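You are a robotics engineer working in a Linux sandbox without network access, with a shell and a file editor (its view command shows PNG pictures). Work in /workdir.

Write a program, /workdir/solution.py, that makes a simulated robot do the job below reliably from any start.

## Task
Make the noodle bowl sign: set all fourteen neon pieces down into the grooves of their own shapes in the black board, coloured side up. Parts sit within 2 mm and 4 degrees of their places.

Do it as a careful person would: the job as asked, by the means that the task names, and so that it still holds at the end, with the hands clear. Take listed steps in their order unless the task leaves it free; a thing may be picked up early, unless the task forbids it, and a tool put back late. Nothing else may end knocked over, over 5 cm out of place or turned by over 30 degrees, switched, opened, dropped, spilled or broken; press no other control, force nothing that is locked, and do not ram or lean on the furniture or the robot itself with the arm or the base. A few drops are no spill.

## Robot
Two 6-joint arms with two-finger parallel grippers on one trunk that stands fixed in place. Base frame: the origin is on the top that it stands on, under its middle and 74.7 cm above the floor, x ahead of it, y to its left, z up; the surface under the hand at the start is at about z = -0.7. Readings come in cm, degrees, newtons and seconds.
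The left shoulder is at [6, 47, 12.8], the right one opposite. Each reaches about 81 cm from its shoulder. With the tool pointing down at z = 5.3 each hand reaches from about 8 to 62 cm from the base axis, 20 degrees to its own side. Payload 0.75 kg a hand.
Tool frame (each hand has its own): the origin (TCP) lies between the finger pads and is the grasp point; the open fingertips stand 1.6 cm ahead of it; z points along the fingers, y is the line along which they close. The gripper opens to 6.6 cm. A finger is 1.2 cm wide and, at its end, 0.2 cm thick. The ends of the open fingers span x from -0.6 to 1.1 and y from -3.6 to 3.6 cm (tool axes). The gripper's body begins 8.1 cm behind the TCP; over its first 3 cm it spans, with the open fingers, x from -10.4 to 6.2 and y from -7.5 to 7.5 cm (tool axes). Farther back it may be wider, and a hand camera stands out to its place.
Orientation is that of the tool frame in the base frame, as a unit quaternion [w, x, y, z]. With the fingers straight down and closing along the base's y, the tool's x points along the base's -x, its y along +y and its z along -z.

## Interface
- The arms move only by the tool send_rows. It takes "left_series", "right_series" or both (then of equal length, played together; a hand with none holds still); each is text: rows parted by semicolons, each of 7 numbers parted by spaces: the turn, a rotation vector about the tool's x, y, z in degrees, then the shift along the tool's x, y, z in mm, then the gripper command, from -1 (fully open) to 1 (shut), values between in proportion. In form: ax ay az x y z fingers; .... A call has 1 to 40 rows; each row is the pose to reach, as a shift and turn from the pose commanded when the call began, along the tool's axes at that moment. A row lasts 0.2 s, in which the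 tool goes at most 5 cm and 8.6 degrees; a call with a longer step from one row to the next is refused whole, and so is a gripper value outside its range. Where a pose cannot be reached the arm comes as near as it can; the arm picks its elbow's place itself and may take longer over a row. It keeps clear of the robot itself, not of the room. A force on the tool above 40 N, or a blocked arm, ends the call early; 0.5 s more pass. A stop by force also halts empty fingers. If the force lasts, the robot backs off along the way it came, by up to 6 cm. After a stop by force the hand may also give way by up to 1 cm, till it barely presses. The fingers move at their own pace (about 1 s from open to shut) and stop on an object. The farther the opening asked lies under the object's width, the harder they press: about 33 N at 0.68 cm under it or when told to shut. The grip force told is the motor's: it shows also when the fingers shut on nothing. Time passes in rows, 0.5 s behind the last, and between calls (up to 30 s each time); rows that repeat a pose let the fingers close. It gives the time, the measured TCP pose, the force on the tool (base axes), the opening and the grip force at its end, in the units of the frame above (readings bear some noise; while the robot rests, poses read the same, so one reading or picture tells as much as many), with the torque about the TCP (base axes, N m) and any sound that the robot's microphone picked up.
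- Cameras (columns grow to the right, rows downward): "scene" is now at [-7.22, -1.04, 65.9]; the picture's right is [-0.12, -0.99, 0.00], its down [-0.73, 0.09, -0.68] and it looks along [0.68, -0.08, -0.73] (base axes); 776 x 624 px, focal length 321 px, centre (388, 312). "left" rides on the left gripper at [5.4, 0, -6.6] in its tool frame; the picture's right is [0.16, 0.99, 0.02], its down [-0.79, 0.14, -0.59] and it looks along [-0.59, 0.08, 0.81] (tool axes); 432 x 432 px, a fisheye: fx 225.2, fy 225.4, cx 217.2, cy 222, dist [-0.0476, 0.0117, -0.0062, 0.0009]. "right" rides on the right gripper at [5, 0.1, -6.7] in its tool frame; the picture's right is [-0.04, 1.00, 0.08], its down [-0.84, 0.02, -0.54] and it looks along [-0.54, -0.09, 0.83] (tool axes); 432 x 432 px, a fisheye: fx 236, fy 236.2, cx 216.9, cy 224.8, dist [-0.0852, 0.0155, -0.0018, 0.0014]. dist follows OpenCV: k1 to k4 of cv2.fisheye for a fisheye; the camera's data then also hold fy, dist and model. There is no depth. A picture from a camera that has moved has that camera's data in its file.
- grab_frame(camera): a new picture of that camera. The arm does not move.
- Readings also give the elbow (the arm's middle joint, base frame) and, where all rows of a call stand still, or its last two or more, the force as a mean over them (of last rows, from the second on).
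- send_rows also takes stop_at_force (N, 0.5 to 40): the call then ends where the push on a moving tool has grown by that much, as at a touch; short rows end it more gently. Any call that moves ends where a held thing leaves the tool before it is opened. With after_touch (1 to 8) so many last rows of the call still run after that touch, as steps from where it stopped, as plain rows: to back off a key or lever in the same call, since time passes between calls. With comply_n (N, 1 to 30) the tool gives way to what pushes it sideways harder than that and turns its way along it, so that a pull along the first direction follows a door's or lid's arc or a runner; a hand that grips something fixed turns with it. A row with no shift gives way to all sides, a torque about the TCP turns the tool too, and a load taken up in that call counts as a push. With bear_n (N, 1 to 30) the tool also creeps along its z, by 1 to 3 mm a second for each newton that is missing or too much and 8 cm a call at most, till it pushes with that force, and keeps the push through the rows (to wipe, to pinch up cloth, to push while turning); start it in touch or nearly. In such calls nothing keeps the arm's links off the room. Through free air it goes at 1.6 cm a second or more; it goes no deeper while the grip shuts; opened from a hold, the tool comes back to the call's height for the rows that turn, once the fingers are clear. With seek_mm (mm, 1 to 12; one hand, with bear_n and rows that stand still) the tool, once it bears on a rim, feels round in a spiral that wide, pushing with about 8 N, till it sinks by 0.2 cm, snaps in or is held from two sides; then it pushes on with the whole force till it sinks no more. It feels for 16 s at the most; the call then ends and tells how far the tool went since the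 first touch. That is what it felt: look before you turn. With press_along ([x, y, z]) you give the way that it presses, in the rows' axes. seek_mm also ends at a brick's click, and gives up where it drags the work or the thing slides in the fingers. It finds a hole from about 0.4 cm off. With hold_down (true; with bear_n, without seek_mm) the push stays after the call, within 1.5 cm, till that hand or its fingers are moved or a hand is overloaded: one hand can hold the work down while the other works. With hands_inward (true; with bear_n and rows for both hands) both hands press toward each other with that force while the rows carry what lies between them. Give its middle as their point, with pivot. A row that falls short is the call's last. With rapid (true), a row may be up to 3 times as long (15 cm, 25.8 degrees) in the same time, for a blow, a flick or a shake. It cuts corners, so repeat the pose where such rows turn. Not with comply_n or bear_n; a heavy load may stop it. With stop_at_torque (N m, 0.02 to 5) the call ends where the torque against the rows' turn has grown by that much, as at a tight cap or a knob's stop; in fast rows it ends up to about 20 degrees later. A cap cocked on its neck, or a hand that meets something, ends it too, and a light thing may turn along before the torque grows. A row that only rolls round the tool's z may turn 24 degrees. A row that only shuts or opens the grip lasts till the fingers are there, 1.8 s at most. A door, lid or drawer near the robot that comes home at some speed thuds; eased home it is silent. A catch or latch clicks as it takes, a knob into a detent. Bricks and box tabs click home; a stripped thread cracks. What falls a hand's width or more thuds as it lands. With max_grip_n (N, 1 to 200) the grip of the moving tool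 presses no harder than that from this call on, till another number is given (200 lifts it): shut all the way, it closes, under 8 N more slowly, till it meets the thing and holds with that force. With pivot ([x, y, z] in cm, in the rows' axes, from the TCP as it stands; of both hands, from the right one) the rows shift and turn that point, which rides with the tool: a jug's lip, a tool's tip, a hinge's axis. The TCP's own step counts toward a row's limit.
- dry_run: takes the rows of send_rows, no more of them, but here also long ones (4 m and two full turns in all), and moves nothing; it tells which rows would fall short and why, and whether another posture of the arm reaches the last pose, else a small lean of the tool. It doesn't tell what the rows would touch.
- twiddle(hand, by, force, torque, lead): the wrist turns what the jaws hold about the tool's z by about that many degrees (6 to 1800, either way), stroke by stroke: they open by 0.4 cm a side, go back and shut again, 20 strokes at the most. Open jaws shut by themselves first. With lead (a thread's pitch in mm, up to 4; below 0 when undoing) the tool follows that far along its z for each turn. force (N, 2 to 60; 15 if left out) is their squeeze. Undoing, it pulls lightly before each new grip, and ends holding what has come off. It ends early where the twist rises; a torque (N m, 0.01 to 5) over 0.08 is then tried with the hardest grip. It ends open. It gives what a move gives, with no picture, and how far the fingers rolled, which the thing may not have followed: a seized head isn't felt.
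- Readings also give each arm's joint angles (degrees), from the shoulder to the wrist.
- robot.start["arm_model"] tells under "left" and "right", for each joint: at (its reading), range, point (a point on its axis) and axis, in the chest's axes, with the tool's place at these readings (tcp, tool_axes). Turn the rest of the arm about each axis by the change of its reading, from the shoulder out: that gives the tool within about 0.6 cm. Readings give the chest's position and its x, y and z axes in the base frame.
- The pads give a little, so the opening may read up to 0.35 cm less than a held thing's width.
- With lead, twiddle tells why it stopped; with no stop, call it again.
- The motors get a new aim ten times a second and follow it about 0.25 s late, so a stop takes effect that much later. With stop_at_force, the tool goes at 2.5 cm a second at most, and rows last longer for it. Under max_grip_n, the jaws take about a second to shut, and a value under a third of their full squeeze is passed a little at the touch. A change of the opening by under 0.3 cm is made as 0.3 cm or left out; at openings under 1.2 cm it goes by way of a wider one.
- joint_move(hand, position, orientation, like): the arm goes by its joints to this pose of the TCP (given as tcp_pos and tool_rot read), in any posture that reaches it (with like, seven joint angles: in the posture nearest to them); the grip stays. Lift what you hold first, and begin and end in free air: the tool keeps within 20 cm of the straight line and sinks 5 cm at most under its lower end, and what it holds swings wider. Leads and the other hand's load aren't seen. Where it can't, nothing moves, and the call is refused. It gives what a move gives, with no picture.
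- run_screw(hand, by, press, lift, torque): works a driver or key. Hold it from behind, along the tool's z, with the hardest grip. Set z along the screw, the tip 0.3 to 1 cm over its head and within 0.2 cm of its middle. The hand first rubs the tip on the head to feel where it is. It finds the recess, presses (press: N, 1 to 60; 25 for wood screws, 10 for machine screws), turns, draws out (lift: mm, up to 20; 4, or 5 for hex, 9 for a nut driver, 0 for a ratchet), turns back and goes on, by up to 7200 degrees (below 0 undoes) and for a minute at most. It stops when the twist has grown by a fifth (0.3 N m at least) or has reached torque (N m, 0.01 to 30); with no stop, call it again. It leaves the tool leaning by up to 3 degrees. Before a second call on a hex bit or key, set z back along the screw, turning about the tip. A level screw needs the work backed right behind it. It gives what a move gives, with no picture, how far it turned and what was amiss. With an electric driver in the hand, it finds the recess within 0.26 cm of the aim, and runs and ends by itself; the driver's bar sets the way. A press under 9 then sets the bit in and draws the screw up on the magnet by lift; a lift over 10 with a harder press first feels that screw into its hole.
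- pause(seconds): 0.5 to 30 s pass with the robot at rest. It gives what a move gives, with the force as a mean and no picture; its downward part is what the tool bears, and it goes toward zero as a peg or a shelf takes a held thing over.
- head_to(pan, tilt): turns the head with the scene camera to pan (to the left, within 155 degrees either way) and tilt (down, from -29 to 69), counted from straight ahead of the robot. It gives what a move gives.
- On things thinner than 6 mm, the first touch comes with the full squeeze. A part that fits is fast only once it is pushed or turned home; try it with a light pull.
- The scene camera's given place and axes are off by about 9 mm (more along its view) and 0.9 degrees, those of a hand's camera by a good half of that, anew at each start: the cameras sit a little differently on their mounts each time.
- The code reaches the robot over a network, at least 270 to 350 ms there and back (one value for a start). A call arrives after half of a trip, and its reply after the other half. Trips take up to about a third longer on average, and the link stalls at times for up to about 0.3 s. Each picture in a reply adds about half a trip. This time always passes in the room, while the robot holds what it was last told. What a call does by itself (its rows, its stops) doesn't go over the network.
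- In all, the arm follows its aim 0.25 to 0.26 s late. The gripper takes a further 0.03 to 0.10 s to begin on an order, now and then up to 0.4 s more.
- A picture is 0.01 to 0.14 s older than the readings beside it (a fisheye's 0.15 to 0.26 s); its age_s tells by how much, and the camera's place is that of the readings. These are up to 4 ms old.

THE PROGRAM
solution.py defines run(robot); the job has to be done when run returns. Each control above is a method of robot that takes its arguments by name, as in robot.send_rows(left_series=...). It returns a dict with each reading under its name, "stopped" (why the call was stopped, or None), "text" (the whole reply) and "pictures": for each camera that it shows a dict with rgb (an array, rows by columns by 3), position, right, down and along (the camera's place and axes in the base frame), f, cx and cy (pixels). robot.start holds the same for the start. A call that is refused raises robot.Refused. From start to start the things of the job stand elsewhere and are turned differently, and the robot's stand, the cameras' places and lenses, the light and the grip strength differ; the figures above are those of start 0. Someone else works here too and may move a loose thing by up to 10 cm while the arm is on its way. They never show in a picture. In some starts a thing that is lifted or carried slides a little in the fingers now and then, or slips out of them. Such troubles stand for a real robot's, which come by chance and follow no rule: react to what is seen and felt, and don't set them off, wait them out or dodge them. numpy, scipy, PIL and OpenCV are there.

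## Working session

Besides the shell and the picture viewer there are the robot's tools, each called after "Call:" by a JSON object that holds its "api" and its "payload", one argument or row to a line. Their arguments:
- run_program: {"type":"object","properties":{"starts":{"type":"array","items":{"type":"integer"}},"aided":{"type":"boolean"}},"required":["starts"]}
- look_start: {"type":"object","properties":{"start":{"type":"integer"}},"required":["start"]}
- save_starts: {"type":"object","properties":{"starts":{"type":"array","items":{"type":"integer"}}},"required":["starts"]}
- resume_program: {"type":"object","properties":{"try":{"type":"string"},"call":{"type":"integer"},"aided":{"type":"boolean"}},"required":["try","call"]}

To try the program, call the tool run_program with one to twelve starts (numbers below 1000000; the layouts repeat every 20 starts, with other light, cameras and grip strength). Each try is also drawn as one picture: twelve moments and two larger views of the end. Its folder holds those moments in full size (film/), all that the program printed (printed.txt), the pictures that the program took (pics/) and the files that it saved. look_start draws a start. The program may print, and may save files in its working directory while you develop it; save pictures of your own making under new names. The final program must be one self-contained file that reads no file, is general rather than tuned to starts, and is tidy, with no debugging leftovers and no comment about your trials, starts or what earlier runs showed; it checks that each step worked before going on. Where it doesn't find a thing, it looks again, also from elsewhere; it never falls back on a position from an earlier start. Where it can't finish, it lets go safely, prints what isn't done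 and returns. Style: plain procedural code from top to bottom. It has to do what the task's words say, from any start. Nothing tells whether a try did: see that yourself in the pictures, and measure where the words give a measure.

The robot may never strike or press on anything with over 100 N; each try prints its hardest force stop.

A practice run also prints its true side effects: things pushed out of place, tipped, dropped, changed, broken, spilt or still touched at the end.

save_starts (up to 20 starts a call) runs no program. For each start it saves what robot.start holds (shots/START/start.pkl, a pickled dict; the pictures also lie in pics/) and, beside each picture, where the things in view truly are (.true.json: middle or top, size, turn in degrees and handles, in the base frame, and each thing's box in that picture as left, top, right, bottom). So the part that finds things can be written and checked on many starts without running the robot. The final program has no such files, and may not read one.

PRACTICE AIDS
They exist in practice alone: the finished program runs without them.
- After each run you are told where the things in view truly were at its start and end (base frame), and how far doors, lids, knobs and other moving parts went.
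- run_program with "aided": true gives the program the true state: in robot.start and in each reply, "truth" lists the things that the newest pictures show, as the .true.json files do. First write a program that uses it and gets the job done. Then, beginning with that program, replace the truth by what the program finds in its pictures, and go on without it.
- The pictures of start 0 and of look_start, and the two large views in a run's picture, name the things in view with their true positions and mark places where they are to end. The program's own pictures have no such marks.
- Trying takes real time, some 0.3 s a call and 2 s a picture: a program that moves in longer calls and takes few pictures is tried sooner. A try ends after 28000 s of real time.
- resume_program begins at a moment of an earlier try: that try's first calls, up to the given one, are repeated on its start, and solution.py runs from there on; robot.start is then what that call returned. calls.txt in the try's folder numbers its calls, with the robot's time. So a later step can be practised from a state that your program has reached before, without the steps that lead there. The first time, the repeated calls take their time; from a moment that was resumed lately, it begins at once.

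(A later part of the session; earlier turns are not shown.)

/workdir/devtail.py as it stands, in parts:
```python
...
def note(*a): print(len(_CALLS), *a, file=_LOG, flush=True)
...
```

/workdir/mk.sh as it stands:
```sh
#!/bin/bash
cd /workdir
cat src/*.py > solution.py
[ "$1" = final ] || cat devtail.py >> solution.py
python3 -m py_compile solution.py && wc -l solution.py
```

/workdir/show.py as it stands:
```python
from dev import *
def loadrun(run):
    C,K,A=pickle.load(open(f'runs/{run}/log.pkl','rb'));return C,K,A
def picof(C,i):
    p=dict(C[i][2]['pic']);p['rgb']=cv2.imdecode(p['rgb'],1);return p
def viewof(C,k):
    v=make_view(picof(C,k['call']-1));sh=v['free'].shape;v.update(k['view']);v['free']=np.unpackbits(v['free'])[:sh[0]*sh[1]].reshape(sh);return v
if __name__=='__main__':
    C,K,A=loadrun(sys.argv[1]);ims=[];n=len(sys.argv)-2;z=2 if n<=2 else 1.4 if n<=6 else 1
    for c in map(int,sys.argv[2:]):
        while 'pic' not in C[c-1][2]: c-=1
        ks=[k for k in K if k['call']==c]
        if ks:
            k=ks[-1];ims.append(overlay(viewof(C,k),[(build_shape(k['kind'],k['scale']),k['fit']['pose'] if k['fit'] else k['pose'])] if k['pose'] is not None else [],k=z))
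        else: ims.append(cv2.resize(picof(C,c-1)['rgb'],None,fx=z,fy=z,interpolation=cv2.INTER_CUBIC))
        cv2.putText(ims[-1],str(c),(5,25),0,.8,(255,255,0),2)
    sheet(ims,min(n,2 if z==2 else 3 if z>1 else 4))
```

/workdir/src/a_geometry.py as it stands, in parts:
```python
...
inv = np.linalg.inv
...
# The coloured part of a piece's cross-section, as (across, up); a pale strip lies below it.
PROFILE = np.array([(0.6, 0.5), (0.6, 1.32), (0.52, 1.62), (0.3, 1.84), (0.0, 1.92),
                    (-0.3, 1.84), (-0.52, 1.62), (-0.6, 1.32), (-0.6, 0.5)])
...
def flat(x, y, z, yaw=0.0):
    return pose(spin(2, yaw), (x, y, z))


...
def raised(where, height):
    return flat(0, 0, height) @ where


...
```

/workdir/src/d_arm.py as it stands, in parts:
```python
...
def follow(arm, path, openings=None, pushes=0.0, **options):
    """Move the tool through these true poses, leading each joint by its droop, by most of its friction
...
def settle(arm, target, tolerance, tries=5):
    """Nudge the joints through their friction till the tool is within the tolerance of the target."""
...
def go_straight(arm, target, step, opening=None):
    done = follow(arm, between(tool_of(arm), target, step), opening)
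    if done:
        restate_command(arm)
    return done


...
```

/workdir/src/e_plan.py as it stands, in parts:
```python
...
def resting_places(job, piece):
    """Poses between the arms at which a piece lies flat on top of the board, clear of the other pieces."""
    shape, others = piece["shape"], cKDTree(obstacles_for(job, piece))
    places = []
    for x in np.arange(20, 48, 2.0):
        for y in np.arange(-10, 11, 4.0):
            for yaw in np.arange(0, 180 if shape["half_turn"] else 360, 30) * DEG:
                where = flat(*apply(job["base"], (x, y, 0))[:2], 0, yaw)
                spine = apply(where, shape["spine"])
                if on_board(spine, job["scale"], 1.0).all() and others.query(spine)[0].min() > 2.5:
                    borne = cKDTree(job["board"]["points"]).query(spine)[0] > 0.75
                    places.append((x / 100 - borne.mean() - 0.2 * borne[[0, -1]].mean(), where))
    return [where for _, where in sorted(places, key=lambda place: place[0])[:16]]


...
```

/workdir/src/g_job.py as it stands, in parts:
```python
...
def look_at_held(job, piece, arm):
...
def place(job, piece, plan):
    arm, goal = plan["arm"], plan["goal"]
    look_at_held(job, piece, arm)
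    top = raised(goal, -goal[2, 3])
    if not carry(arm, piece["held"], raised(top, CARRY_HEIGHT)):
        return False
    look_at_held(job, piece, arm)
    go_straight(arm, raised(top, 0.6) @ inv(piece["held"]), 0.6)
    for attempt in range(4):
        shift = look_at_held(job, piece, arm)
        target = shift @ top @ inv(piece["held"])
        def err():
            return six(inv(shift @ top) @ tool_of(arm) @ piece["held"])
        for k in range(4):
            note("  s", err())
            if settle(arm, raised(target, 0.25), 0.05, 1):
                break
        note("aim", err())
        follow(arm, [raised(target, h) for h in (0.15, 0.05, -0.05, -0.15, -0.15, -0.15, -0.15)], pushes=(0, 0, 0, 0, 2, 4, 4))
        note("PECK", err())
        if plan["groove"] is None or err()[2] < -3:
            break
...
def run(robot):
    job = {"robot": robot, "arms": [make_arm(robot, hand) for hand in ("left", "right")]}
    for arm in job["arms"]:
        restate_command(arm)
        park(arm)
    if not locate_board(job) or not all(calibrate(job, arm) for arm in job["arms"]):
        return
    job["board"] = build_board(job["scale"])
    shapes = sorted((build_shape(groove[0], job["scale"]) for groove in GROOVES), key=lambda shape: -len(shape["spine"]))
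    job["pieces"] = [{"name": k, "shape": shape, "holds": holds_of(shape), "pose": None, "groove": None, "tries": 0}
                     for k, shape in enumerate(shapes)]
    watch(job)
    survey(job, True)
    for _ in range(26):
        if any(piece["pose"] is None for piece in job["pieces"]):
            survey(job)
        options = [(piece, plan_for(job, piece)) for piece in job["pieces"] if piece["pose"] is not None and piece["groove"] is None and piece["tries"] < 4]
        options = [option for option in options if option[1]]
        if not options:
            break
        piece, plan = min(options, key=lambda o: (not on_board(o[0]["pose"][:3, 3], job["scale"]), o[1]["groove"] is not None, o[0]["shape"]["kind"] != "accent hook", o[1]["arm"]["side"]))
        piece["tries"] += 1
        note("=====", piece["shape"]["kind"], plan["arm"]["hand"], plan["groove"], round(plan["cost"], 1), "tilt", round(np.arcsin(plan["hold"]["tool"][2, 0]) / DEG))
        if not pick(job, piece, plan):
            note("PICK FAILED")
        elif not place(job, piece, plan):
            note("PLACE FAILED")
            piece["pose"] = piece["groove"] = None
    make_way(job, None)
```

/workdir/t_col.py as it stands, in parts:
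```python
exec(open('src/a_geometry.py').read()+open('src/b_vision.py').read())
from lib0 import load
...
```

View /workdir/v/m.png

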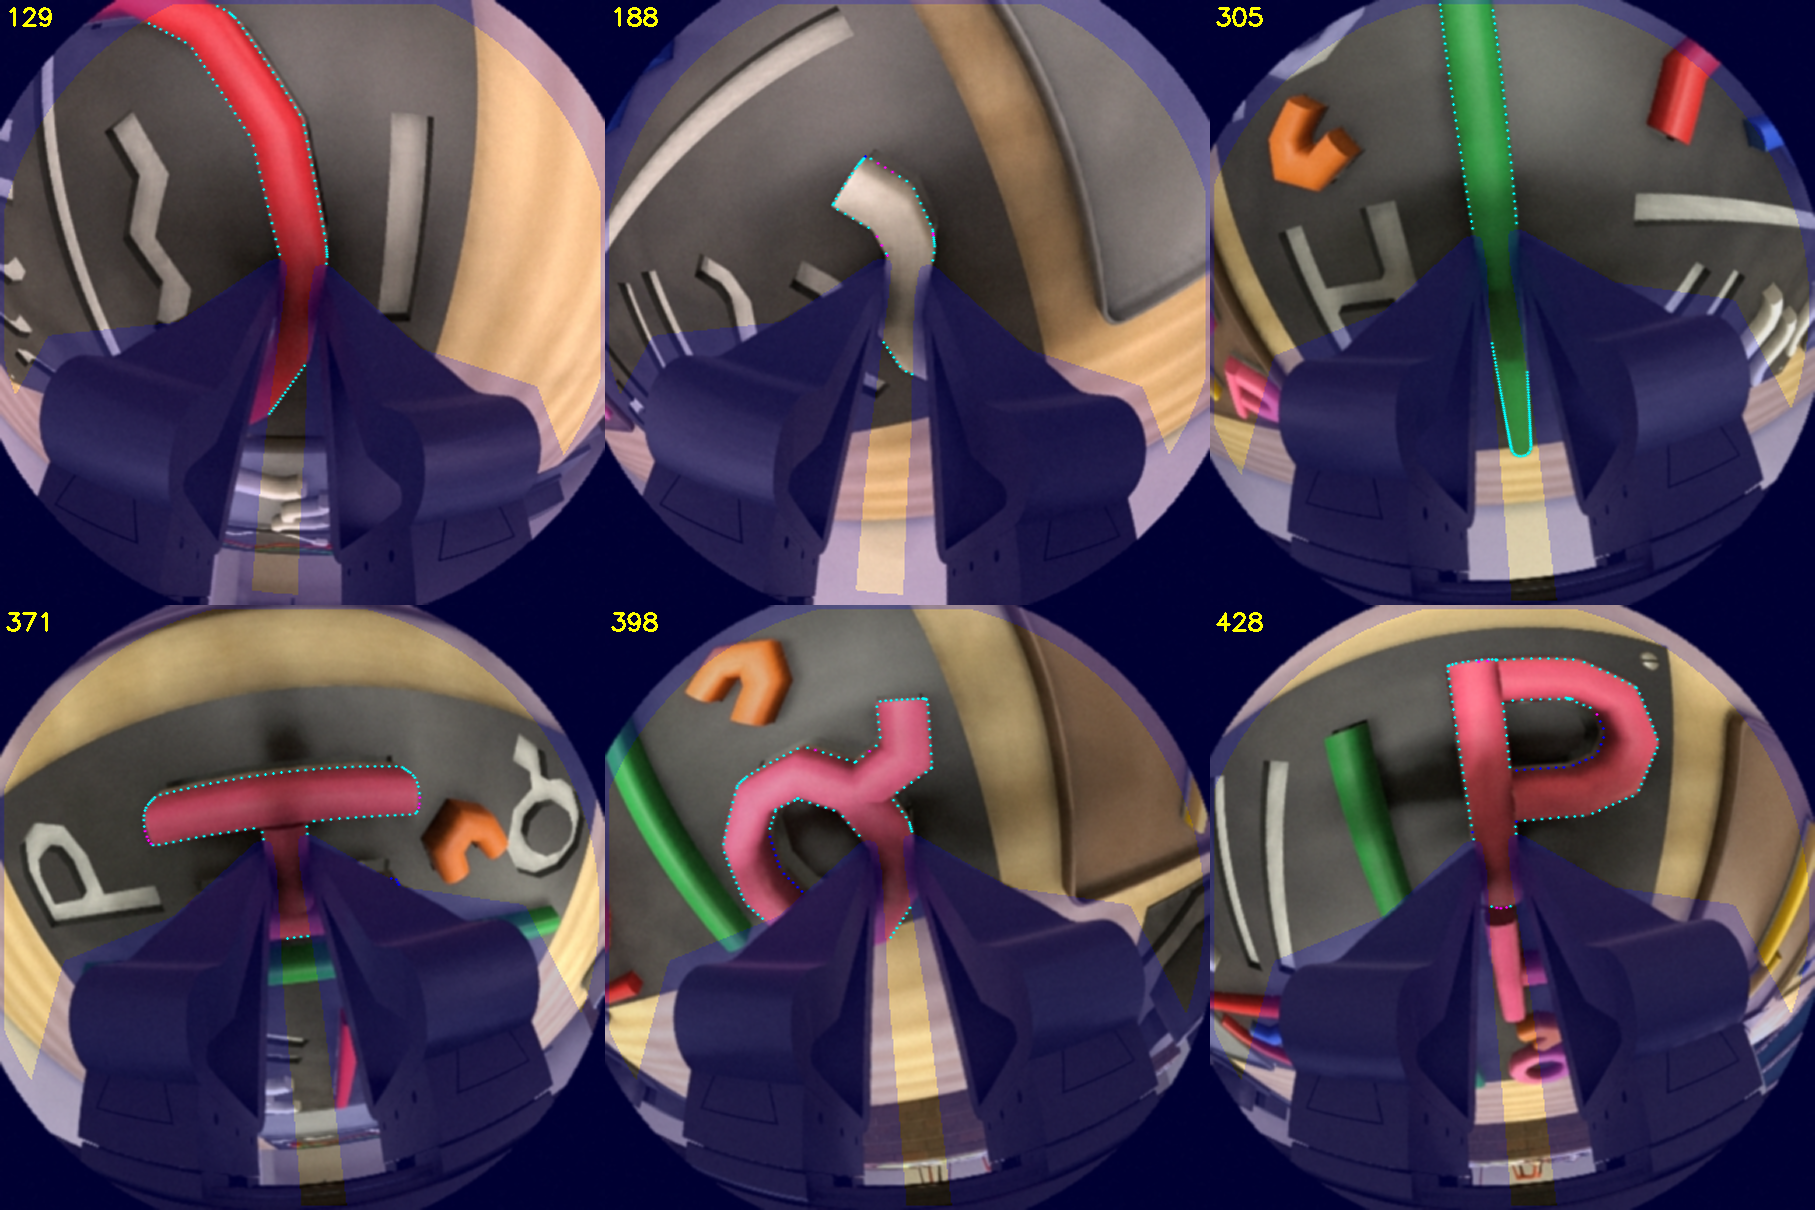

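```bash
cd /workdir && cat > ed.py <<'EOF'
def sub(f,a,b):
    f='/workdir/src/'+f;s=open(f).read();assert s.count(a)==1,(f,a,s.count(a));open(f,'w').write(s.replace(a,b))
def cut(f,a,b,new):
    f='/workdir/src/'+f;s=open(f).read();i=s.index(a);j=s.index(b,i+1) if b else len(s);open(f,'w').write(s[:i]+new+s[j:])
EOF
python3 - <<'EOF'
from ed import *
cut('a_geometry.py','PROFILE = np','\n\n','''PROFILE = np.array([(0.6, 0.52), (0.6, 1.41), (0.53, 1.63), (0.3, 1.85), (0.0, 1.92),
                    (-0.3, 1.85), (-0.53, 1.63), (-0.6, 1.41), (-0.6, 0.52)])''')
sub('e_plan.py','job["scale"], 1.0).all()','job["scale"], 2.0).all()')
cut('g_job.py','        for k in range(4):','    shift = look_at_held(job, piece, arm)\n    note("SEEN"','''        settle(arm, raised(target, 0.25), 0.1, 2)
        note("aim", err())
        if plan["groove"] is None:
            follow(arm, [raised(target, h) for h in (0.1, 0, -0.15, -0.15)])
            break
        def circling(radii, depths):
            return [shift @ top @ flat(r * np.cos(k), r * np.sin(k), -d, 0.7 * r / max(8, piece["shape"]["radius"]) * np.sin(1.7 * k)) @ inv(piece["held"])
                    for k, (r, d) in enumerate(zip(radii, depths))]
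        t = np.arange(36)
        follow(arm, circling(np.interp(t, (3, 27, 30, 35), (0, 1, 1, 0)) * (0.3 + 0.1 * attempt), np.interp(t, (0, 3), (-0.15, 0.15))), pushes=np.interp(t, (3, 6), (0, 3)))
        note("WIGGLE", err())
        if err()[2] < -1.2:
            t = np.arange(14)
            follow(arm, circling(np.interp(t, (0, 2, 9, 13), (0, 0.12, 0.12, 0)), np.interp(t, (0, 5), (0.3, 0.65))), pushes=5)
            note("PRESS", err())
            if err()[2] < -4.2:
                break
        go_straight(arm, raised(target, 0.6), 0.3)
''')
sub('g_job.py','for _ in range(26):','for _ in range(34):')
sub('g_job.py','o[1]["groove"] is not None, o[0]["shape"]["kind"] != "accent hook"','-(o[1]["groove"] is None) * o[0]["shape"]["radius"], o[0]["shape"]["kind"] != "accent hook"')
EOF
./mk.sh; cat > ev.py <<'EOF'
"""Compact report of runs: end truth against the seats, and notable notes."""
from dev import *
import re,os,json
for d in sorted(sum((glob.glob(f'runs/{a}*') for a in sys.argv[1:]),[]),key=lambda d:(d[:9],int(d.split('start')[1]))):
    N=open(d+'/notes.txt').read().splitlines()
    print('#',d,'moves',sum('=====' in l for l in N),'wiggles',sum('WIGGLE' in l for l in N),'last',N[-1].split()[:1])
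    cur=''
    for l in N:
        if '=====' in l: cur=l.split('===== ')[1];w=0
        if 'WIGGLE' in l: w+=1
        if re.search('FAIL|STOPPED|REFUSED|Error|LOST|NOT ',l) or ('WIGGLE' in l and w==3): print('   ',cur,'::',l[:170])
EOF
```

```text
1240 solution.py
```

Call:
{"api": "run_program", "payload": {
  "starts": [2,3,5,6,7,9,13,19],
  "aided": true
}}

```text
start 2: the program ran to its end; ended at 1188 s after 580 calls; force stops 0; side effects: none; picture: runs/008_start2/film.png
truly, at the start (base frame, cm): grooved sign board middle [41.7, 3.1, 0.0], turned 14.0 degrees; neon bowl arc middle [46.2, 37.9, 0.7], turned -88.0 degrees; neon rim bar middle [37.1, -34.2, 0.7], turned -2.0 degrees; neon foot bar middle [26.3, 36.5, 0.7], turned 60.0 degrees; neon zigzag middle [40.8, 32.4, 0.7], turned 100.0 degrees; neon steam wave middle [35.0, 41.0, 0.7], turned 67.0 degrees; neon steam wave middle [32.7, 35.1, 0.7], turned -64.0 degrees; neon steam wave middle [35.9, 29.1, 0.7], turned 10.0 degrees; neon chopstick bar middle [44.9, -27.4, 0.7], turned -166.0 degrees; neon chopstick bar middle [28.8, -30.7, 0.7], turned -163.0 degrees; neon long bar middle [35.0, -38.4, 0.7], turned -174.0 degrees; neon letter p middle [36.0, -24.0, 0.7], turned -33.0 degrees; neon letter h middle [25.3, -22.6, 0.7], turned 125.0 degrees; neon letter o middle [43.1, -21.5, 0.7], turned -167.0 degrees; neon accent hook middle [26.7, 28.7, 0.7], turned -21.0 degrees; brown parts tray middle [35.3, -29.2, 0.1], turned -86.0 degrees
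truly, at the end (base frame, cm): grooved sign board middle [41.6, 2.9, 0.0], turned 14.0 degrees; neon bowl arc middle [36.6, -5.6, 0.9], turned 13.0 degrees; neon rim bar middle [35.0, 0.7, 0.9], turned -166.0 degrees; neon foot bar middle [38.1, -11.8, 0.9], turned 14.0 degrees; neon zigzag middle [36.1, -3.4, 0.9], turned 13.0 degrees; neon steam wave middle [32.8, 8.4, 0.9], turned 13.0 degrees; neon steam wave middle [28.4, 9.6, 0.9], turned -167.0 degrees; neon steam wave middle [25.2, 6.5, 0.9], turned -167.0 degrees; neon chopstick bar middle [41.5, 10.8, 0.9], turned 77.0 degrees; neon chopstick bar middle [38.1, 10.8, 0.9], turned 82.0 degrees; neon long bar middle [49.2, 4.7, 0.9], turned 104.0 degrees; neon letter p middle [52.5, 16.4, 0.9], turned 13.0 degrees; neon letter h middle [54.3, 7.7, 0.9], turned -166.0 degrees; neon letter o middle [57.9, -4.3, 0.9], turned 13.0 degrees; neon accent hook middle [55.4, 1.3, 0.9], turned 14.0 degrees; yellow jumper plug middle [27.2, -54.9, 0.5], turned -107.0 degrees
calls 580 real 1284

start 3: the program ran to its end; ended at 1058 s after 512 calls; force stops 0; side effects: none; picture: runs/008_start3/film.png
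truly, at the start (base frame, cm): grooved sign board middle [44.0, -0.3, 0.4], turned -97.0 degrees; neon bowl arc middle [54.3, 33.1, 1.2], turned 89.0 degrees; neon rim bar middle [36.6, -37.8, 1.2], turned 171.0 degrees; neon foot bar middle [27.4, 40.7, 1.2], turned 95.0 degrees; neon zigzag middle [43.0, 30.1, 1.2], turned 83.0 degrees; neon steam wave middle [39.4, 42.1, 1.2], turned 7.0 degrees; neon steam wave middle [35.9, 35.8, 1.2], turned 75.0 degrees; neon steam wave middle [36.5, 27.1, 1.2], turned -147.0 degrees; neon chopstick bar middle [45.2, -33.3, 1.2], turned -5.0 degrees; neon chopstick bar middle [28.2, -34.0, 1.2], turned 171.0 degrees; neon long bar middle [37.6, -42.2, 1.2], turned 168.0 degrees; neon letter p middle [50.9, -26.6, 1.2], turned 69.0 degrees; neon letter h middle [39.5, -27.2, 1.2], turned 75.0 degrees; neon letter o middle [27.1, -25.7, 1.2], turned -3.0 degrees; neon accent hook middle [27.5, 30.7, 1.2], turned 168.0 degrees; brown parts tray middle [37.2, -33.3, 0.5], turned -97.0 degrees
truly, at the end (base frame, cm): grooved sign board middle [44.0, -0.3, 0.4], turned -97.0 degrees; neon bowl arc middle [37.6, 7.6, 1.4], turned -98.0 degrees; neon rim bar middle [44.4, 6.7, 1.4], turned 83.0 degrees; neon foot bar middle [31.3, 8.3, 1.4], turned 83.0 degrees; neon zigzag middle [40.0, 7.2, 1.4], turned -97.0 degrees; neon steam wave middle [55.1, 9.7, 1.4], turned 82.0 degrees; neon steam wave middle [52.3, 6.1, 1.4], turned -98.0 degrees; neon steam wave middle [53.4, 14.0, 1.4], turned 82.0 degrees; neon chopstick bar middle [52.7, 0.1, 1.4], turned -29.0 degrees; neon chopstick bar middle [51.5, -3.2, 1.4], turned 146.0 degrees; neon long bar middle [42.9, -8.3, 1.4], turned 173.0 degrees; neon letter p middle [52.8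, -15.7, 1.4], turned -97.0 degrees; neon letter h middle [43.9, -14.3, 1.4], turned -98.0 degrees; neon letter o middle [31.2, -13.2, 1.4], turned -98.0 degrees; neon accent hook middle [37.4, -13.0, 1.4], turned -97.0 degrees; red jumper plug middle [29.6, 59.2, 0.8], turned -134.0 degrees
calls 512 real 1118

start 5: the program ran to its end; ended at 2061 s after 1039 calls; force stops 0; side effects: none; picture: runs/008_start5/film.png
truly, at the start (base frame, cm): grooved sign board middle [36.4, 8.9, -0.2], turned -84.0 degrees; neon bowl arc middle [47.3, 43.7, 0.6], turned 100.0 degrees; neon rim bar middle [45.6, -28.9, 0.6], turned -168.0 degrees; neon foot bar middle [25.9, 43.8, 0.6], turned 88.0 degrees; neon zigzag middle [39.4, 42.0, 0.6], turned 90.0 degrees; neon steam wave middle [32.6, 49.4, 0.6], turned -116.0 degrees; neon steam wave middle [30.5, 42.8, 0.6], turned 42.0 degrees; neon steam wave middle [31.8, 36.0, 0.6], turned 65.0 degrees; neon chopstick bar middle [47.3, -24.5, 0.6], turned -171.0 degrees; neon chopstick bar middle [33.6, -28.1, 0.6], turned -175.0 degrees; neon long bar middle [41.5, -33.1, 0.6], turned -170.0 degrees; neon letter p middle [49.7, -16.7, 0.6], turned 32.0 degrees; neon letter h middle [40.6, -19.2, 0.6], turned -110.0 degrees; neon letter o middle [30.5, -22.6, 0.6], turned -66.0 degrees; neon accent hook middle [23.8, 36.6, 0.6], turned -77.0 degrees; brown parts tray middle [41.2, -25.6, -0.1], turned -80.0 degrees
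truly, at the end (base frame, cm): grooved sign board middle [36.4, 8.9, -0.2], turned -84.0 degrees; neon bowl arc middle [47.3, 43.7, 0.6], turned 100.0 degrees; neon rim bar middle [45.6, -28.9, 0.6], turned -168.0 degrees; neon foot bar middle [21.3, 14.5, 0.8], turned 96.0 degrees; neon zigzag middle [30.4, 15.6, 0.8], turned -83.0 degrees; neon steam wave middle [45.2, 21.9, 0.8], turned 96.0 degrees; neon steam wave middle [42.4, 25.8, 0.8], turned -84.0 degrees; neon steam wave middle [43.3, 17.5, 0.8], turned 96.0 degrees; neon chopstick bar middle [47.3, -24.5, 0.6], turned -171.0 degrees; neon chopstick bar middle [33.6, -28.1, 0.6], turned -175.0 degrees; neon long bar middle [41.5, -33.1, 0.6], turned -170.0 degrees; neon letter p middle [49.7, -16.7, 0.6], turned 32.0 degrees; neon letter h middle [39.9, -5.2, 0.8], turned 96.0 degrees; neon letter o middle [30.5, -22.6, 0.6], turned -66.0 degrees; neon accent hook middle [23.8, 36.6, 0.6], turned -77.0 degrees; yellow jumper plug middle [31.5, -52.8, 0.2], turned -80.0 degrees
calls 1039 real 1629

start 6: the program ran to its end; ended at 1064 s after 482 calls; force stops 0; side effects: none; picture: runs/008_start6/film.png
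truly, at the start (base frame, cm): grooved sign board middle [37.4, 2.7, 0.2], turned 179.0 degrees; neon bowl arc middle [46.7, 36.3, 0.9], turned 85.0 degrees; neon rim bar middle [39.9, -33.9, 0.9], turned -176.0 degrees; neon foot bar middle [21.7, 39.4, 0.9], turned 93.0 degrees; neon zigzag middle [36.0, 34.0, 0.9], turned -85.0 degrees; neon steam wave middle [29.2, 42.0, 0.9], turned -100.0 degrees; neon steam wave middle [28.3, 37.4, 0.9], turned 52.0 degrees; neon steam wave middle [31.9, 30.1, 0.9], turned 48.0 degrees; neon chopstick bar middle [45.3, -30.3, 0.9], turned 179.0 degrees; neon chopstick bar middle [29.1, -31.2, 0.9], turned -178.0 degrees; neon long bar middle [39.4, -38.7, 0.9], turned -179.0 degrees; neon letter p middle [37.4, -24.4, 0.9], turned 15.0 degrees; neon letter h middle [48.9, -24.1, 0.9], turned -79.0 degrees; neon letter o middle [27.3, -23.7, 0.9], turned 114.0 degrees; neon accent hook middle [22.8, 31.9, 0.9], turned -89.0 degrees; grey parts tray middle [35.4, 36.0, 0.2], turned -89.0 degrees
truly, at the end (base frame, cm): grooved sign board middle [37.4, 2.7, 0.2], turned 179.0 degrees; neon bowl arc middle [44.9, 10.3, 1.2], turned 179.0 degrees; neon rim bar middle [44.7, 3.2, 1.2], turned -1.0 degrees; neon foot bar middle [45.0, 17.1, 1.2], turned 179.0 degrees; neon zigzag middle [44.8, 7.8, 1.2], turned 179.0 degrees; neon steam wave middle [53.6, -5.6, 1.2], turned -2.0 degrees; neon steam wave middle [45.1, -5.5, 1.2], turned 178.0 degrees; neon steam wave middle [49.4, -7.9, 1.2], turned 178.0 degrees; neon chopstick bar middle [35.3, -5.5, 1.2], turned -118.0 degrees; neon chopstick bar middle [38.9, -6.4, 1.2], turned -113.0 degrees; neon long bar middle [28.9, 2.4, 1.5], turned -91.0 degrees; neon letter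 p middle [22.2, -8.4, 1.2], turned 179.0 degrees; neon letter h middle [22.7, 1.1, 1.2], turned 179.0 degrees; neon letter o middle [22.3, 14.7, 1.2], turned 179.0 degrees; neon accent hook middle [23.3, 8.2, 1.2], turned 179.0 degrees; yellow jumper plug middle [25.4, -56.8, 0.6], turned -84.0 degrees
calls 482 real 1134

start 7: the program ran to its end; ended at 1152 s after 568 calls; force stops 0; side effects: none; picture: runs/008_start7/film.png
truly, at the start (base frame, cm): grooved sign board middle [37.7, -2.8, 0.4], turned 5.0 degrees; neon bowl arc middle [44.1, 31.5, 1.2], turned 83.0 degrees; neon rim bar middle [33.1, -43.6, 1.2], turned 2.0 degrees; neon foot bar middle [21.5, 35.7, 1.2], turned -104.0 degrees; neon zigzag middle [35.2, 28.4, 1.2], turned 92.0 degrees; neon steam wave middle [30.1, 37.5, 1.2], turned -78.0 degrees; neon steam wave middle [29.5, 30.8, 1.2], turned -155.0 degrees; neon steam wave middle [29.5, 24.8, 1.2], turned 77.0 degrees; neon chopstick bar middle [43.1, -39.7, 1.2], turned -176.0 degrees; neon chopstick bar middle [27.2, -40.6, 1.2], turned -4.0 degrees; neon long bar middle [37.8, -47.2, 1.2], turned 177.0 degrees; neon letter p middle [46.6, -34.2, 1.2], turned 96.0 degrees; neon letter h middle [36.1, -34.1, 1.2], turned 97.0 degrees; neon letter o middle [24.3, -34.6, 1.2], turned 164.0 degrees; neon accent hook middle [22.2, 25.6, 1.2], turned -31.0 degrees; grey parts tray middle [34.4, 30.5, 0.5], turned -87.0 degrees
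truly, at the end (base frame, cm): grooved sign board middle [37.6, -2.8, 0.4], turned 5.0 degrees; neon bowl arc middle [31.0, -11.0, 1.4], turned 5.0 degrees; neon rim bar middle [30.4, -4.0, 1.4], turned -175.0 degrees; neon foot bar middle [31.6, -17.6, 1.4], turned -175.0 degrees; neon zigzag middle [30.8, -8.6, 1.4], turned 5.0 degrees; neon steam wave middle [29.2, 4.4, 1.4], turned -175.0 degrees; neon steam wave middle [24.9, 6.4, 1.4], turned -175.0 degrees; neon steam wave middle [20.9, 3.7, 1.4], turned 5.0 degrees; neon chopstick bar middle [38.8, 5.5, 1.4], turned -112.0 degrees; neon chopstick bar middle [35.2, 6.0, 1.4], turned 73.0 degrees; neon long bar middle [45.9, -2.1, 1.4], turned 95.0 degrees; neon letter p middle [51.3, 9.8, 1.4], turned 5.0 degrees; neon letter h middle [51.8, 0.3, 1.4], turned 5.0 degrees; neon letter o middle [53.6, -12.8, 1.4], turned 5.0 degrees; neon accent hook middle [52.0, -6.6, 1.4], turned 6.0 degrees; blue jumper plug middle [26.0, -59.7, 0.9], turned -43.0 degrees
calls 568 real 1193

start 9: the program ran to its end; ended at 1110 s after 524 calls; force stops 0; side effects: none; picture: runs/008_start9/film.png
truly, at the start (base frame, cm): grooved sign board middle [38.9, 7.0, 0.1], turned -162.0 degrees; neon bowl arc middle [47.4, 39.9, 0.8], turned 90.0 degrees; neon rim bar middle [43.5, -30.7, 0.8], turned -172.0 degrees; neon foot bar middle [23.9, 41.5, 0.8], turned 83.0 degrees; neon zigzag middle [40.9, 37.0, 0.8], turned 87.0 degrees; neon steam wave middle [30.9, 45.8, 0.8], turned 108.0 degrees; neon steam wave middle [30.4, 38.4, 0.8], turned -88.0 degrees; neon steam wave middle [33.2, 33.8, 0.8], turned 103.0 degrees; neon chopstick bar middle [49.4, -26.2, 0.8], turned -175.0 degrees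; neon chopstick bar middle [32.9, -29.8, 0.8], turned -158.0 degrees; neon long bar middle [42.1, -34.9, 0.8], turned -172.0 degrees; neon letter p middle [40.5, -20.0, 0.8], turned 129.0 degrees; neon letter h middle [49.9, -18.9, 0.8], turned -72.0 degrees; neon letter o middle [31.3, -20.8, 0.8], turned 112.0 degrees; neon accent hook middle [25.1, 30.0, 0.8], turned -107.0 degrees; grey parts tray middle [37.8, 39.0, 0.2], turned -76.0 degrees
truly, at the end (base frame, cm): grooved sign board middle [38.8, 6.9, 0.1], turned -162.0 degrees; neon bowl arc middle [43.1, 16.0, 1.0], turned -161.0 degrees; neon rim bar middle [45.2, 9.7, 1.0], turned 18.0 degrees; neon foot bar middle [41.1, 22.1, 1.0], turned 18.0 degrees; neon zigzag middle [43.9, 13.9, 1.0], turned -162.0 degrees; neon steam wave middle [52.8, 1.2, 1.0], turned 19.0 degrees; neon steam wave middle [55.9, 4.6, 1.0], turned -161.0 degrees; neon steam wave middle [48.3, 2.2, 1.0], turned -162.0 degrees; neon chopstick bar middle [39.5, -1.1, 1.0], turned 81.0 degrees; neon chopstick bar middle [43.1, -0.7, 1.0], turned 86.0 degrees; neon long bar middle [31.2, 4.4, 1.0], turned 108.0 degrees; neon letter p middle [28.8, -7.9, 1.0], turned -162.0 degrees; neon letter h middle [26.1, 0.8, 1.0], turned -162.0 degrees; neon letter o middle [21.6, 13.0, 1.6], turned -162.0 degrees; neon accent hook middle [24.5, 7.3, 1.0], turned -162.0 degrees; yellow jumper plug middle [30.9, -56.1, 0.5], turned -76.0 degrees
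calls 524 real 1261

start 13: the program ran to its end; ended at 1127 s after 536 calls; force stops 0; side effects: none; picture: runs/008_start13/film.png
truly, at the start (base frame, cm): grooved sign board middle [45.9, -5.5, -0.1], turned -89.0 degrees; neon bowl arc middle [46.9, 25.9, 0.6], turned 104.0 degrees; neon rim bar middle [40.9, -45.7, 0.6], turned 174.0 degrees; neon foot bar middle [27.9, 33.4, 0.6], turned 140.0 degrees; neon zigzag middle [39.4, 25.1, 0.6], turned 87.0 degrees; neon steam wave middle [35.3, 33.8, 0.6], turned 34.0 degrees; neon steam wave middle [34.5, 27.8, 0.6], turned 53.0 degrees; neon steam wave middle [33.5, 22.6, 0.6], turned -75.0 degrees; neon chopstick bar middle [46.7, -41.8, 0.6], turned -170.0 degrees; neon chopstick bar middle [30.8, -42.2, 0.6], turned -4.0 degrees; neon long bar middle [38.8, -50.1, 0.6], turned -174.0 degrees; neon letter p middle [50.9, -34.5, 0.6], turned 71.0 degrees; neon letter h middle [39.1, -35.9, 0.6], turned -110.0 degrees; neon letter o middle [29.3, -36.4, 0.6], turned -29.0 degrees; neon accent hook middle [26.5, 23.1, 0.6], turned -170.0 degrees; grey parts tray middle [40.0, 26.6, 0.0], turned -92.0 degrees
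truly, at the end (base frame, cm): grooved sign board middle [45.7, -5.4, -0.1], turned -88.0 degrees; neon bowl arc middle [38.7, 0.9, 0.8], turned -89.0 degrees; neon rim bar middle [45.0, 1.0, 0.8], turned 92.0 degrees; neon foot bar middle [32.7, 0.8, 0.8], turned 91.0 degrees; neon zigzag middle [40.9, 1.0, 0.8], turned -88.0 degrees; neon steam wave middle [52.6, 1.7, 0.8], turned -88.0 degrees; neon steam wave middle [54.6, 5.6, 0.8], turned 90.0 degrees; neon steam wave middle [52.3, 9.2, 0.8], turned 91.0 degrees; neon chopstick bar middle [53.6, -3.8, 0.8], turned -20.0 degrees; neon chopstick bar middle [53.0, -6.9, 0.8], turned 154.0 degrees; neon long bar middle [45.9, -13.0, 0.8], turned -178.0 degrees; neon letter p middle [56.2, -18.3, 0.8], turned -88.0 degrees; neon letter h middle [47.7, -18.4, 0.8], turned 91.0 degrees; neon letter o middle [35.8, -19.2, 0.8], turned -89.0 degrees; neon accent hook middle [41.4, -18.1, 0.8], turned -89.0 degrees; green jumper plug middle [32.5, 60.3, 0.4], turned -159.0 degrees
calls 536 real 1259

start 19: the program ran to its end; ended at 1182 s after 547 calls; force stops 0; side effects: none; picture: runs/008_start19/film.png
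truly, at the start (base frame, cm): grooved sign board middle [45.6, 5.6, -0.4], turned -169.0 degrees; neon bowl arc middle [46.7, 38.2, 0.4], turned -97.0 degrees; neon rim bar middle [41.9, -32.6, 0.4], turned -178.0 degrees; neon foot bar middle [23.2, 42.0, 0.4], turned 72.0 degrees; neon zigzag middle [38.6, 35.6, 0.4], turned 97.0 degrees; neon steam wave middle [34.1, 45.5, 0.4], turned 93.0 degrees; neon steam wave middle [29.6, 38.6, 0.4], turned -171.0 degrees; neon steam wave middle [32.8, 30.8, 0.4], turned -34.0 degrees; neon chopstick bar middle [48.2, -27.9, 0.4], turned -5.0 degrees; neon chopstick bar middle [31.9, -29.5, 0.4], turned -168.0 degrees; neon long bar middle [39.9, -38.0, 0.4], turned -174.0 degrees; neon letter p middle [51.7, -20.1, 0.4], turned 171.0 degrees; neon letter h middle [40.0, -21.7, 0.4], turned 175.0 degrees; neon letter o middle [27.6, -22.9, 0.4], turned 7.0 degrees; neon accent hook middle [24.2, 29.8, 0.4], turned 86.0 degrees; grey parts tray middle [38.1, 38.2, -0.2], turned -85.0 degrees
truly, at the end (base frame, cm): grooved sign board middle [45.3, 5.9, -0.4], turned -169.0 degrees; neon bowl arc middle [50.6, 14.1, 0.6], turned -169.0 degrees; neon rim bar middle [51.8, 7.8, 0.6], turned -169.0 degrees; neon foot bar middle [49.8, 20.3, 0.9], turned 10.0 degrees; neon zigzag middle [51.1, 11.9, 0.6], turned -169.0 degrees; neon steam wave middle [58.1, -1.3, 0.6], turned 11.0 degrees; neon steam wave middle [53.9, 0.1, 0.6], turned -169.0 degrees; neon steam wave middle [61.4, 1.6, 0.6], turned 12.0 degrees; neon chopstick bar middle [48.2, -27.8, 0.4], turned -5.0 degrees; neon chopstick bar middle [45.0, -1.9, 0.6], turned 74.0 degrees; neon long bar middle [37.8, 4.4, 0.6], turned 101.0 degrees; neon letter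 p middle [33.9, -7.0, 0.6], turned -169.0 degrees; neon letter h middle [32.5, 1.6, 0.6], turned -169.0 degrees; neon letter o middle [30.0, 13.8, 1.1], turned -169.0 degrees; neon accent hook middle [31.7, 8.1, 0.6], turned -170.0 degrees; yellow jumper plug middle [31.9, -56.7, 0.1], turned -112.0 degrees
calls 547 real 1332
```

```bash
cd /workdir && python3 ev.py 008 | cut -c1-220 | awk '/^#/{n=0} n++<9'; head -n 22 runs/008_start5/notes.txt
```

```text
# runs/008_start2 moves 20 wiggles 20 last ['579']
    steam wave left 9 0.6 tilt 0 :: 403 PICK FAILED
    rim bar right 1 0.5 tilt 0 :: 455 PICK FAILED
    letter O right 12 3.5 tilt 35 :: 515 WIGGLE [-0.3 -2.0 -4.1 -0.5  0.0  0.0]
# runs/008_start3 moves 17 wiggles 18 last ['511']
    long bar right 3 0.6 tilt 0 :: 379 WIGGLE [-0.8 -0.0 -4.0 -0.2  0.2 -0.1]
    letter O right 12 1.6 tilt 0 :: 455 STOPPED send_rows stopped in row 1 (right hand): the held thing left the tool; the commanded pose is now the measured one
    letter O right 12 1.6 tilt 0 :: 455 PLACE FAILED
# runs/008_start5 moves 23 wiggles 6 last ['1007']
    chopstick right None 1.1 tilt 0 :: 111 PICK FAILED
    chopstick right None 1.1 tilt 0 :: 204 PICK FAILED
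    bowl arc left 0 2.0 tilt 0 :: 295 PICK FAILED
    long bar right 3 0.8 tilt 0 :: 503 PICK FAILED
    chopstick right None 1.1 tilt 0 :: 536 PICK FAILED
    long bar right 3 0.8 tilt 0 :: 572 PICK FAILED
    long bar right 3 0.8 tilt 0 :: 609 PICK FAILED
    chopstick right None 1.1 tilt 0 :: 642 PICK FAILED
# runs/008_start6 moves 17 wiggles 19 last ['481']
    long bar right 3 0.6 tilt 0 :: 258 WIGGLE [ 0.7 -0.0 -3.4 -0.0 -0.4  0.1]
    rim bar right 1 1.9 tilt 30 :: 295 PLACE FAILED
    rim bar left 1 1.0 tilt 12 :: 325 PLACE FAILED
    rim bar left 1 1.0 tilt 12 :: 329 PICK FAILED
# runs/008_start7 moves 21 wiggles 17 last ['567']
    letter P left 10 2.4 tilt -12 :: 98 STOPPED send_rows stopped in row 6 (left hand): the held thing left the tool; the commanded pose is now the measured one
    letter P left 10 2.4 tilt -12 :: 98 PLACE FAILED
    rim bar right 1 1.2 tilt 0 :: 416 PICK FAILED
    chopstick right 4 1.6 tilt -12 :: 513 STOPPED send_rows stopped in row 4 (right hand): the held thing left the tool; the commanded pose is now the measured one
    chopstick right 4 1.6 tilt -12 :: 513 PLACE FAILED
    chopstick right 5 1.8 tilt -12 :: 541 PICK FAILED
# runs/008_start9 moves 15 wiggles 24 last ['523']
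    steam wave left 8 3.3 tilt -24 :: 196 WIGGLE [-1.4  0.2 -1.2  0.3 -0.1  0.1]
    steam wave left 8 3.3 tilt -24 :: 209 PLACE FAILED
    steam wave right 8 2.6 tilt 35 :: 244 STOPPED send_rows stopped in row 24 (right hand): the held thing left the tool; the commanded pose is now the measured one
    steam wave right 8 2.6 tilt 35 :: 255 WIGGLE [ 2.3 -0.6 -3.9  0.6 -0.1  0.4]
    letter O right 12 2.8 tilt 35 :: 425 WIGGLE [ 1.2  1.4 -3.5  0.4 -0.0 -0.1]
# runs/008_start13 moves 18 wiggles 22 last ['535']
    steam wave left 7 1.4 tilt 12 :: 175 PICK FAILED
    steam wave left 7 1.4 tilt 12 :: 209 WIGGLE [ 0.4  1.1 -3.1  0.1  0.0 -0.0]
    steam wave left 8 2.5 tilt -24 :: 281 WIGGLE [ 2.0  0.7 -2.9  0.0 -0.0  0.1]
    letter H right 11 0.5 tilt 0 :: 397 WIGGLE [ 0.7 -0.7 -4.0 -0.2  0.1  0.2]
    letter P right 10 1.6 tilt 0 :: 443 STOPPED send_rows stopped in row 5 (right hand): the held thing left the tool; the commanded pose is now the measured one
    letter P right 10 1.6 tilt 0 :: 443 PICK FAILED
    letter P right 10 1.6 tilt 0 :: 455 STOPPED send_rows stopped in row 5 (right hand): the held thing left the tool; the commanded pose is now the measured one
    letter P right 10 1.6 tilt 0 :: 455 PICK FAILED
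# runs/008_start19 moves 24 wiggles 26 last ['546']
    steam wave left 7 3.9 tilt 35 :: 202 WIGGLE [-0.1  0.2 -3.2  0.0 -0.2 -0.2]
    foot bar left 2 0.6 tilt 0 :: 261 WIGGLE [-1.5 -0.1  2.2  0.1  0.3  0.1]
    rim bar right 1 5.6 tilt 35 :: 308 PICK FAILED
    letter H right 11 0.5 tilt 0 :: 361 PLACE FAILED
    letter O right 12 3.0 tilt 35 :: 422 PLACE FAILED
    letter O left 12 1.4 tilt 0 :: 426 PICK FAILED
    letter O left 12 1.4 tilt 0 :: 454 WIGGLE [-2.7 -0.1  0.8  0.3  0.1  0.2]
    chopstick right 5 1.1 tilt 12 :: 499 PICK FAILED
47 scale 1.0434685985227437
47 left [-3.7  1.3  1.5  0.6  0.9  0.2  0.2 -0.5  0.1  0.6  1.0 -1.5 -2.1  3.1 -2.5  0.1 -0.4  0.0 -0.1]
47 right [-9.7  0.6  2.4  0.3  0.1 -0.9  0.4  0.3  0.2  0.9 -2.0  2.7 11.0 -6.8 -5.9 -0.3  0.0  0.1 -0.1]
109 ===== chopstick right None 1.1 tilt 0
111 PICK FAILED
142 ===== zigzag left 6 1.0 tilt 0
150 pre [ -0.3  -1.6 -13.1  -0.2  -0.0  -0.2]
151 down [ 0.3  0.5 -1.6 -0.3  0.2 -0.2]
153 set [-0.0 -0.6 -0.0  0.1  0.1 -0.2]
154 shut 1.13 [-0.0 -0.3 -0.4  0.0  0.0 -0.2]
156 held 84 0.92 [ 0.4  0.5  0.1  0.7 -1.0 -0.1] [0.2 0.2 0.5 1.0 0.8 0.2]
156 board 45 0.9 [ 0.0 -0.1 -0.5 -0.0 -0.1  0.0]
159 held 87 0.97 [-0.1 -0.1  0.3  0.0 -0.2  0.0] [0.2 0.2 0.6 1.0 0.8 0.2]
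159 board 340 0.98 [ 0.1  0.4 -0.7  0.1 -0.0 -0.0]
161 held 84 0.93 [-0.0  0.0  0.3  0.4  0.1 -0.0] [0.2 0.2 0.7 1.0 0.9 0.2]
161 board 266 0.96 [ 0.0  0.5 -0.6 -0.0 -0.1 -0.0]
163 aim [-0.8 -0.1  1.7 -0.1  0.2 -0.1]
164 WIGGLE [-0.0  0.2 -3.7 -0.1  0.2  0.0]
165 PRESS [ 0.4  0.8 -5.1  0.1 -0.2  0.2]
166 held 84 0.93 [ 0.0 -0.0  0.2  0.1  0.1  0.0] [0.2 0.2 0.6 1.0 0.8 0.2]
166 board 212 0.97 [-0.1  0.5 -0.8 -0.0 -0.1  0.0]
166 SEEN [ 0.2  0.4 -4.8  0.1 -0.3  0.1]
```

```bash
cd /workdir && python3 show.py 008_start5 8 29 51 56 111 161 295 503; python3 - <<'EOF'
from show import *
C,K,A=loadrun('008_start5')
print([a['white'] for a in A],[len(a['sightings']) for a in A])
EOF
```

```text
[array([238.04, 212.28, 197.28], dtype=float32), array([208.54, 199.74, 187.93], dtype=float32)] [10, 10]
```

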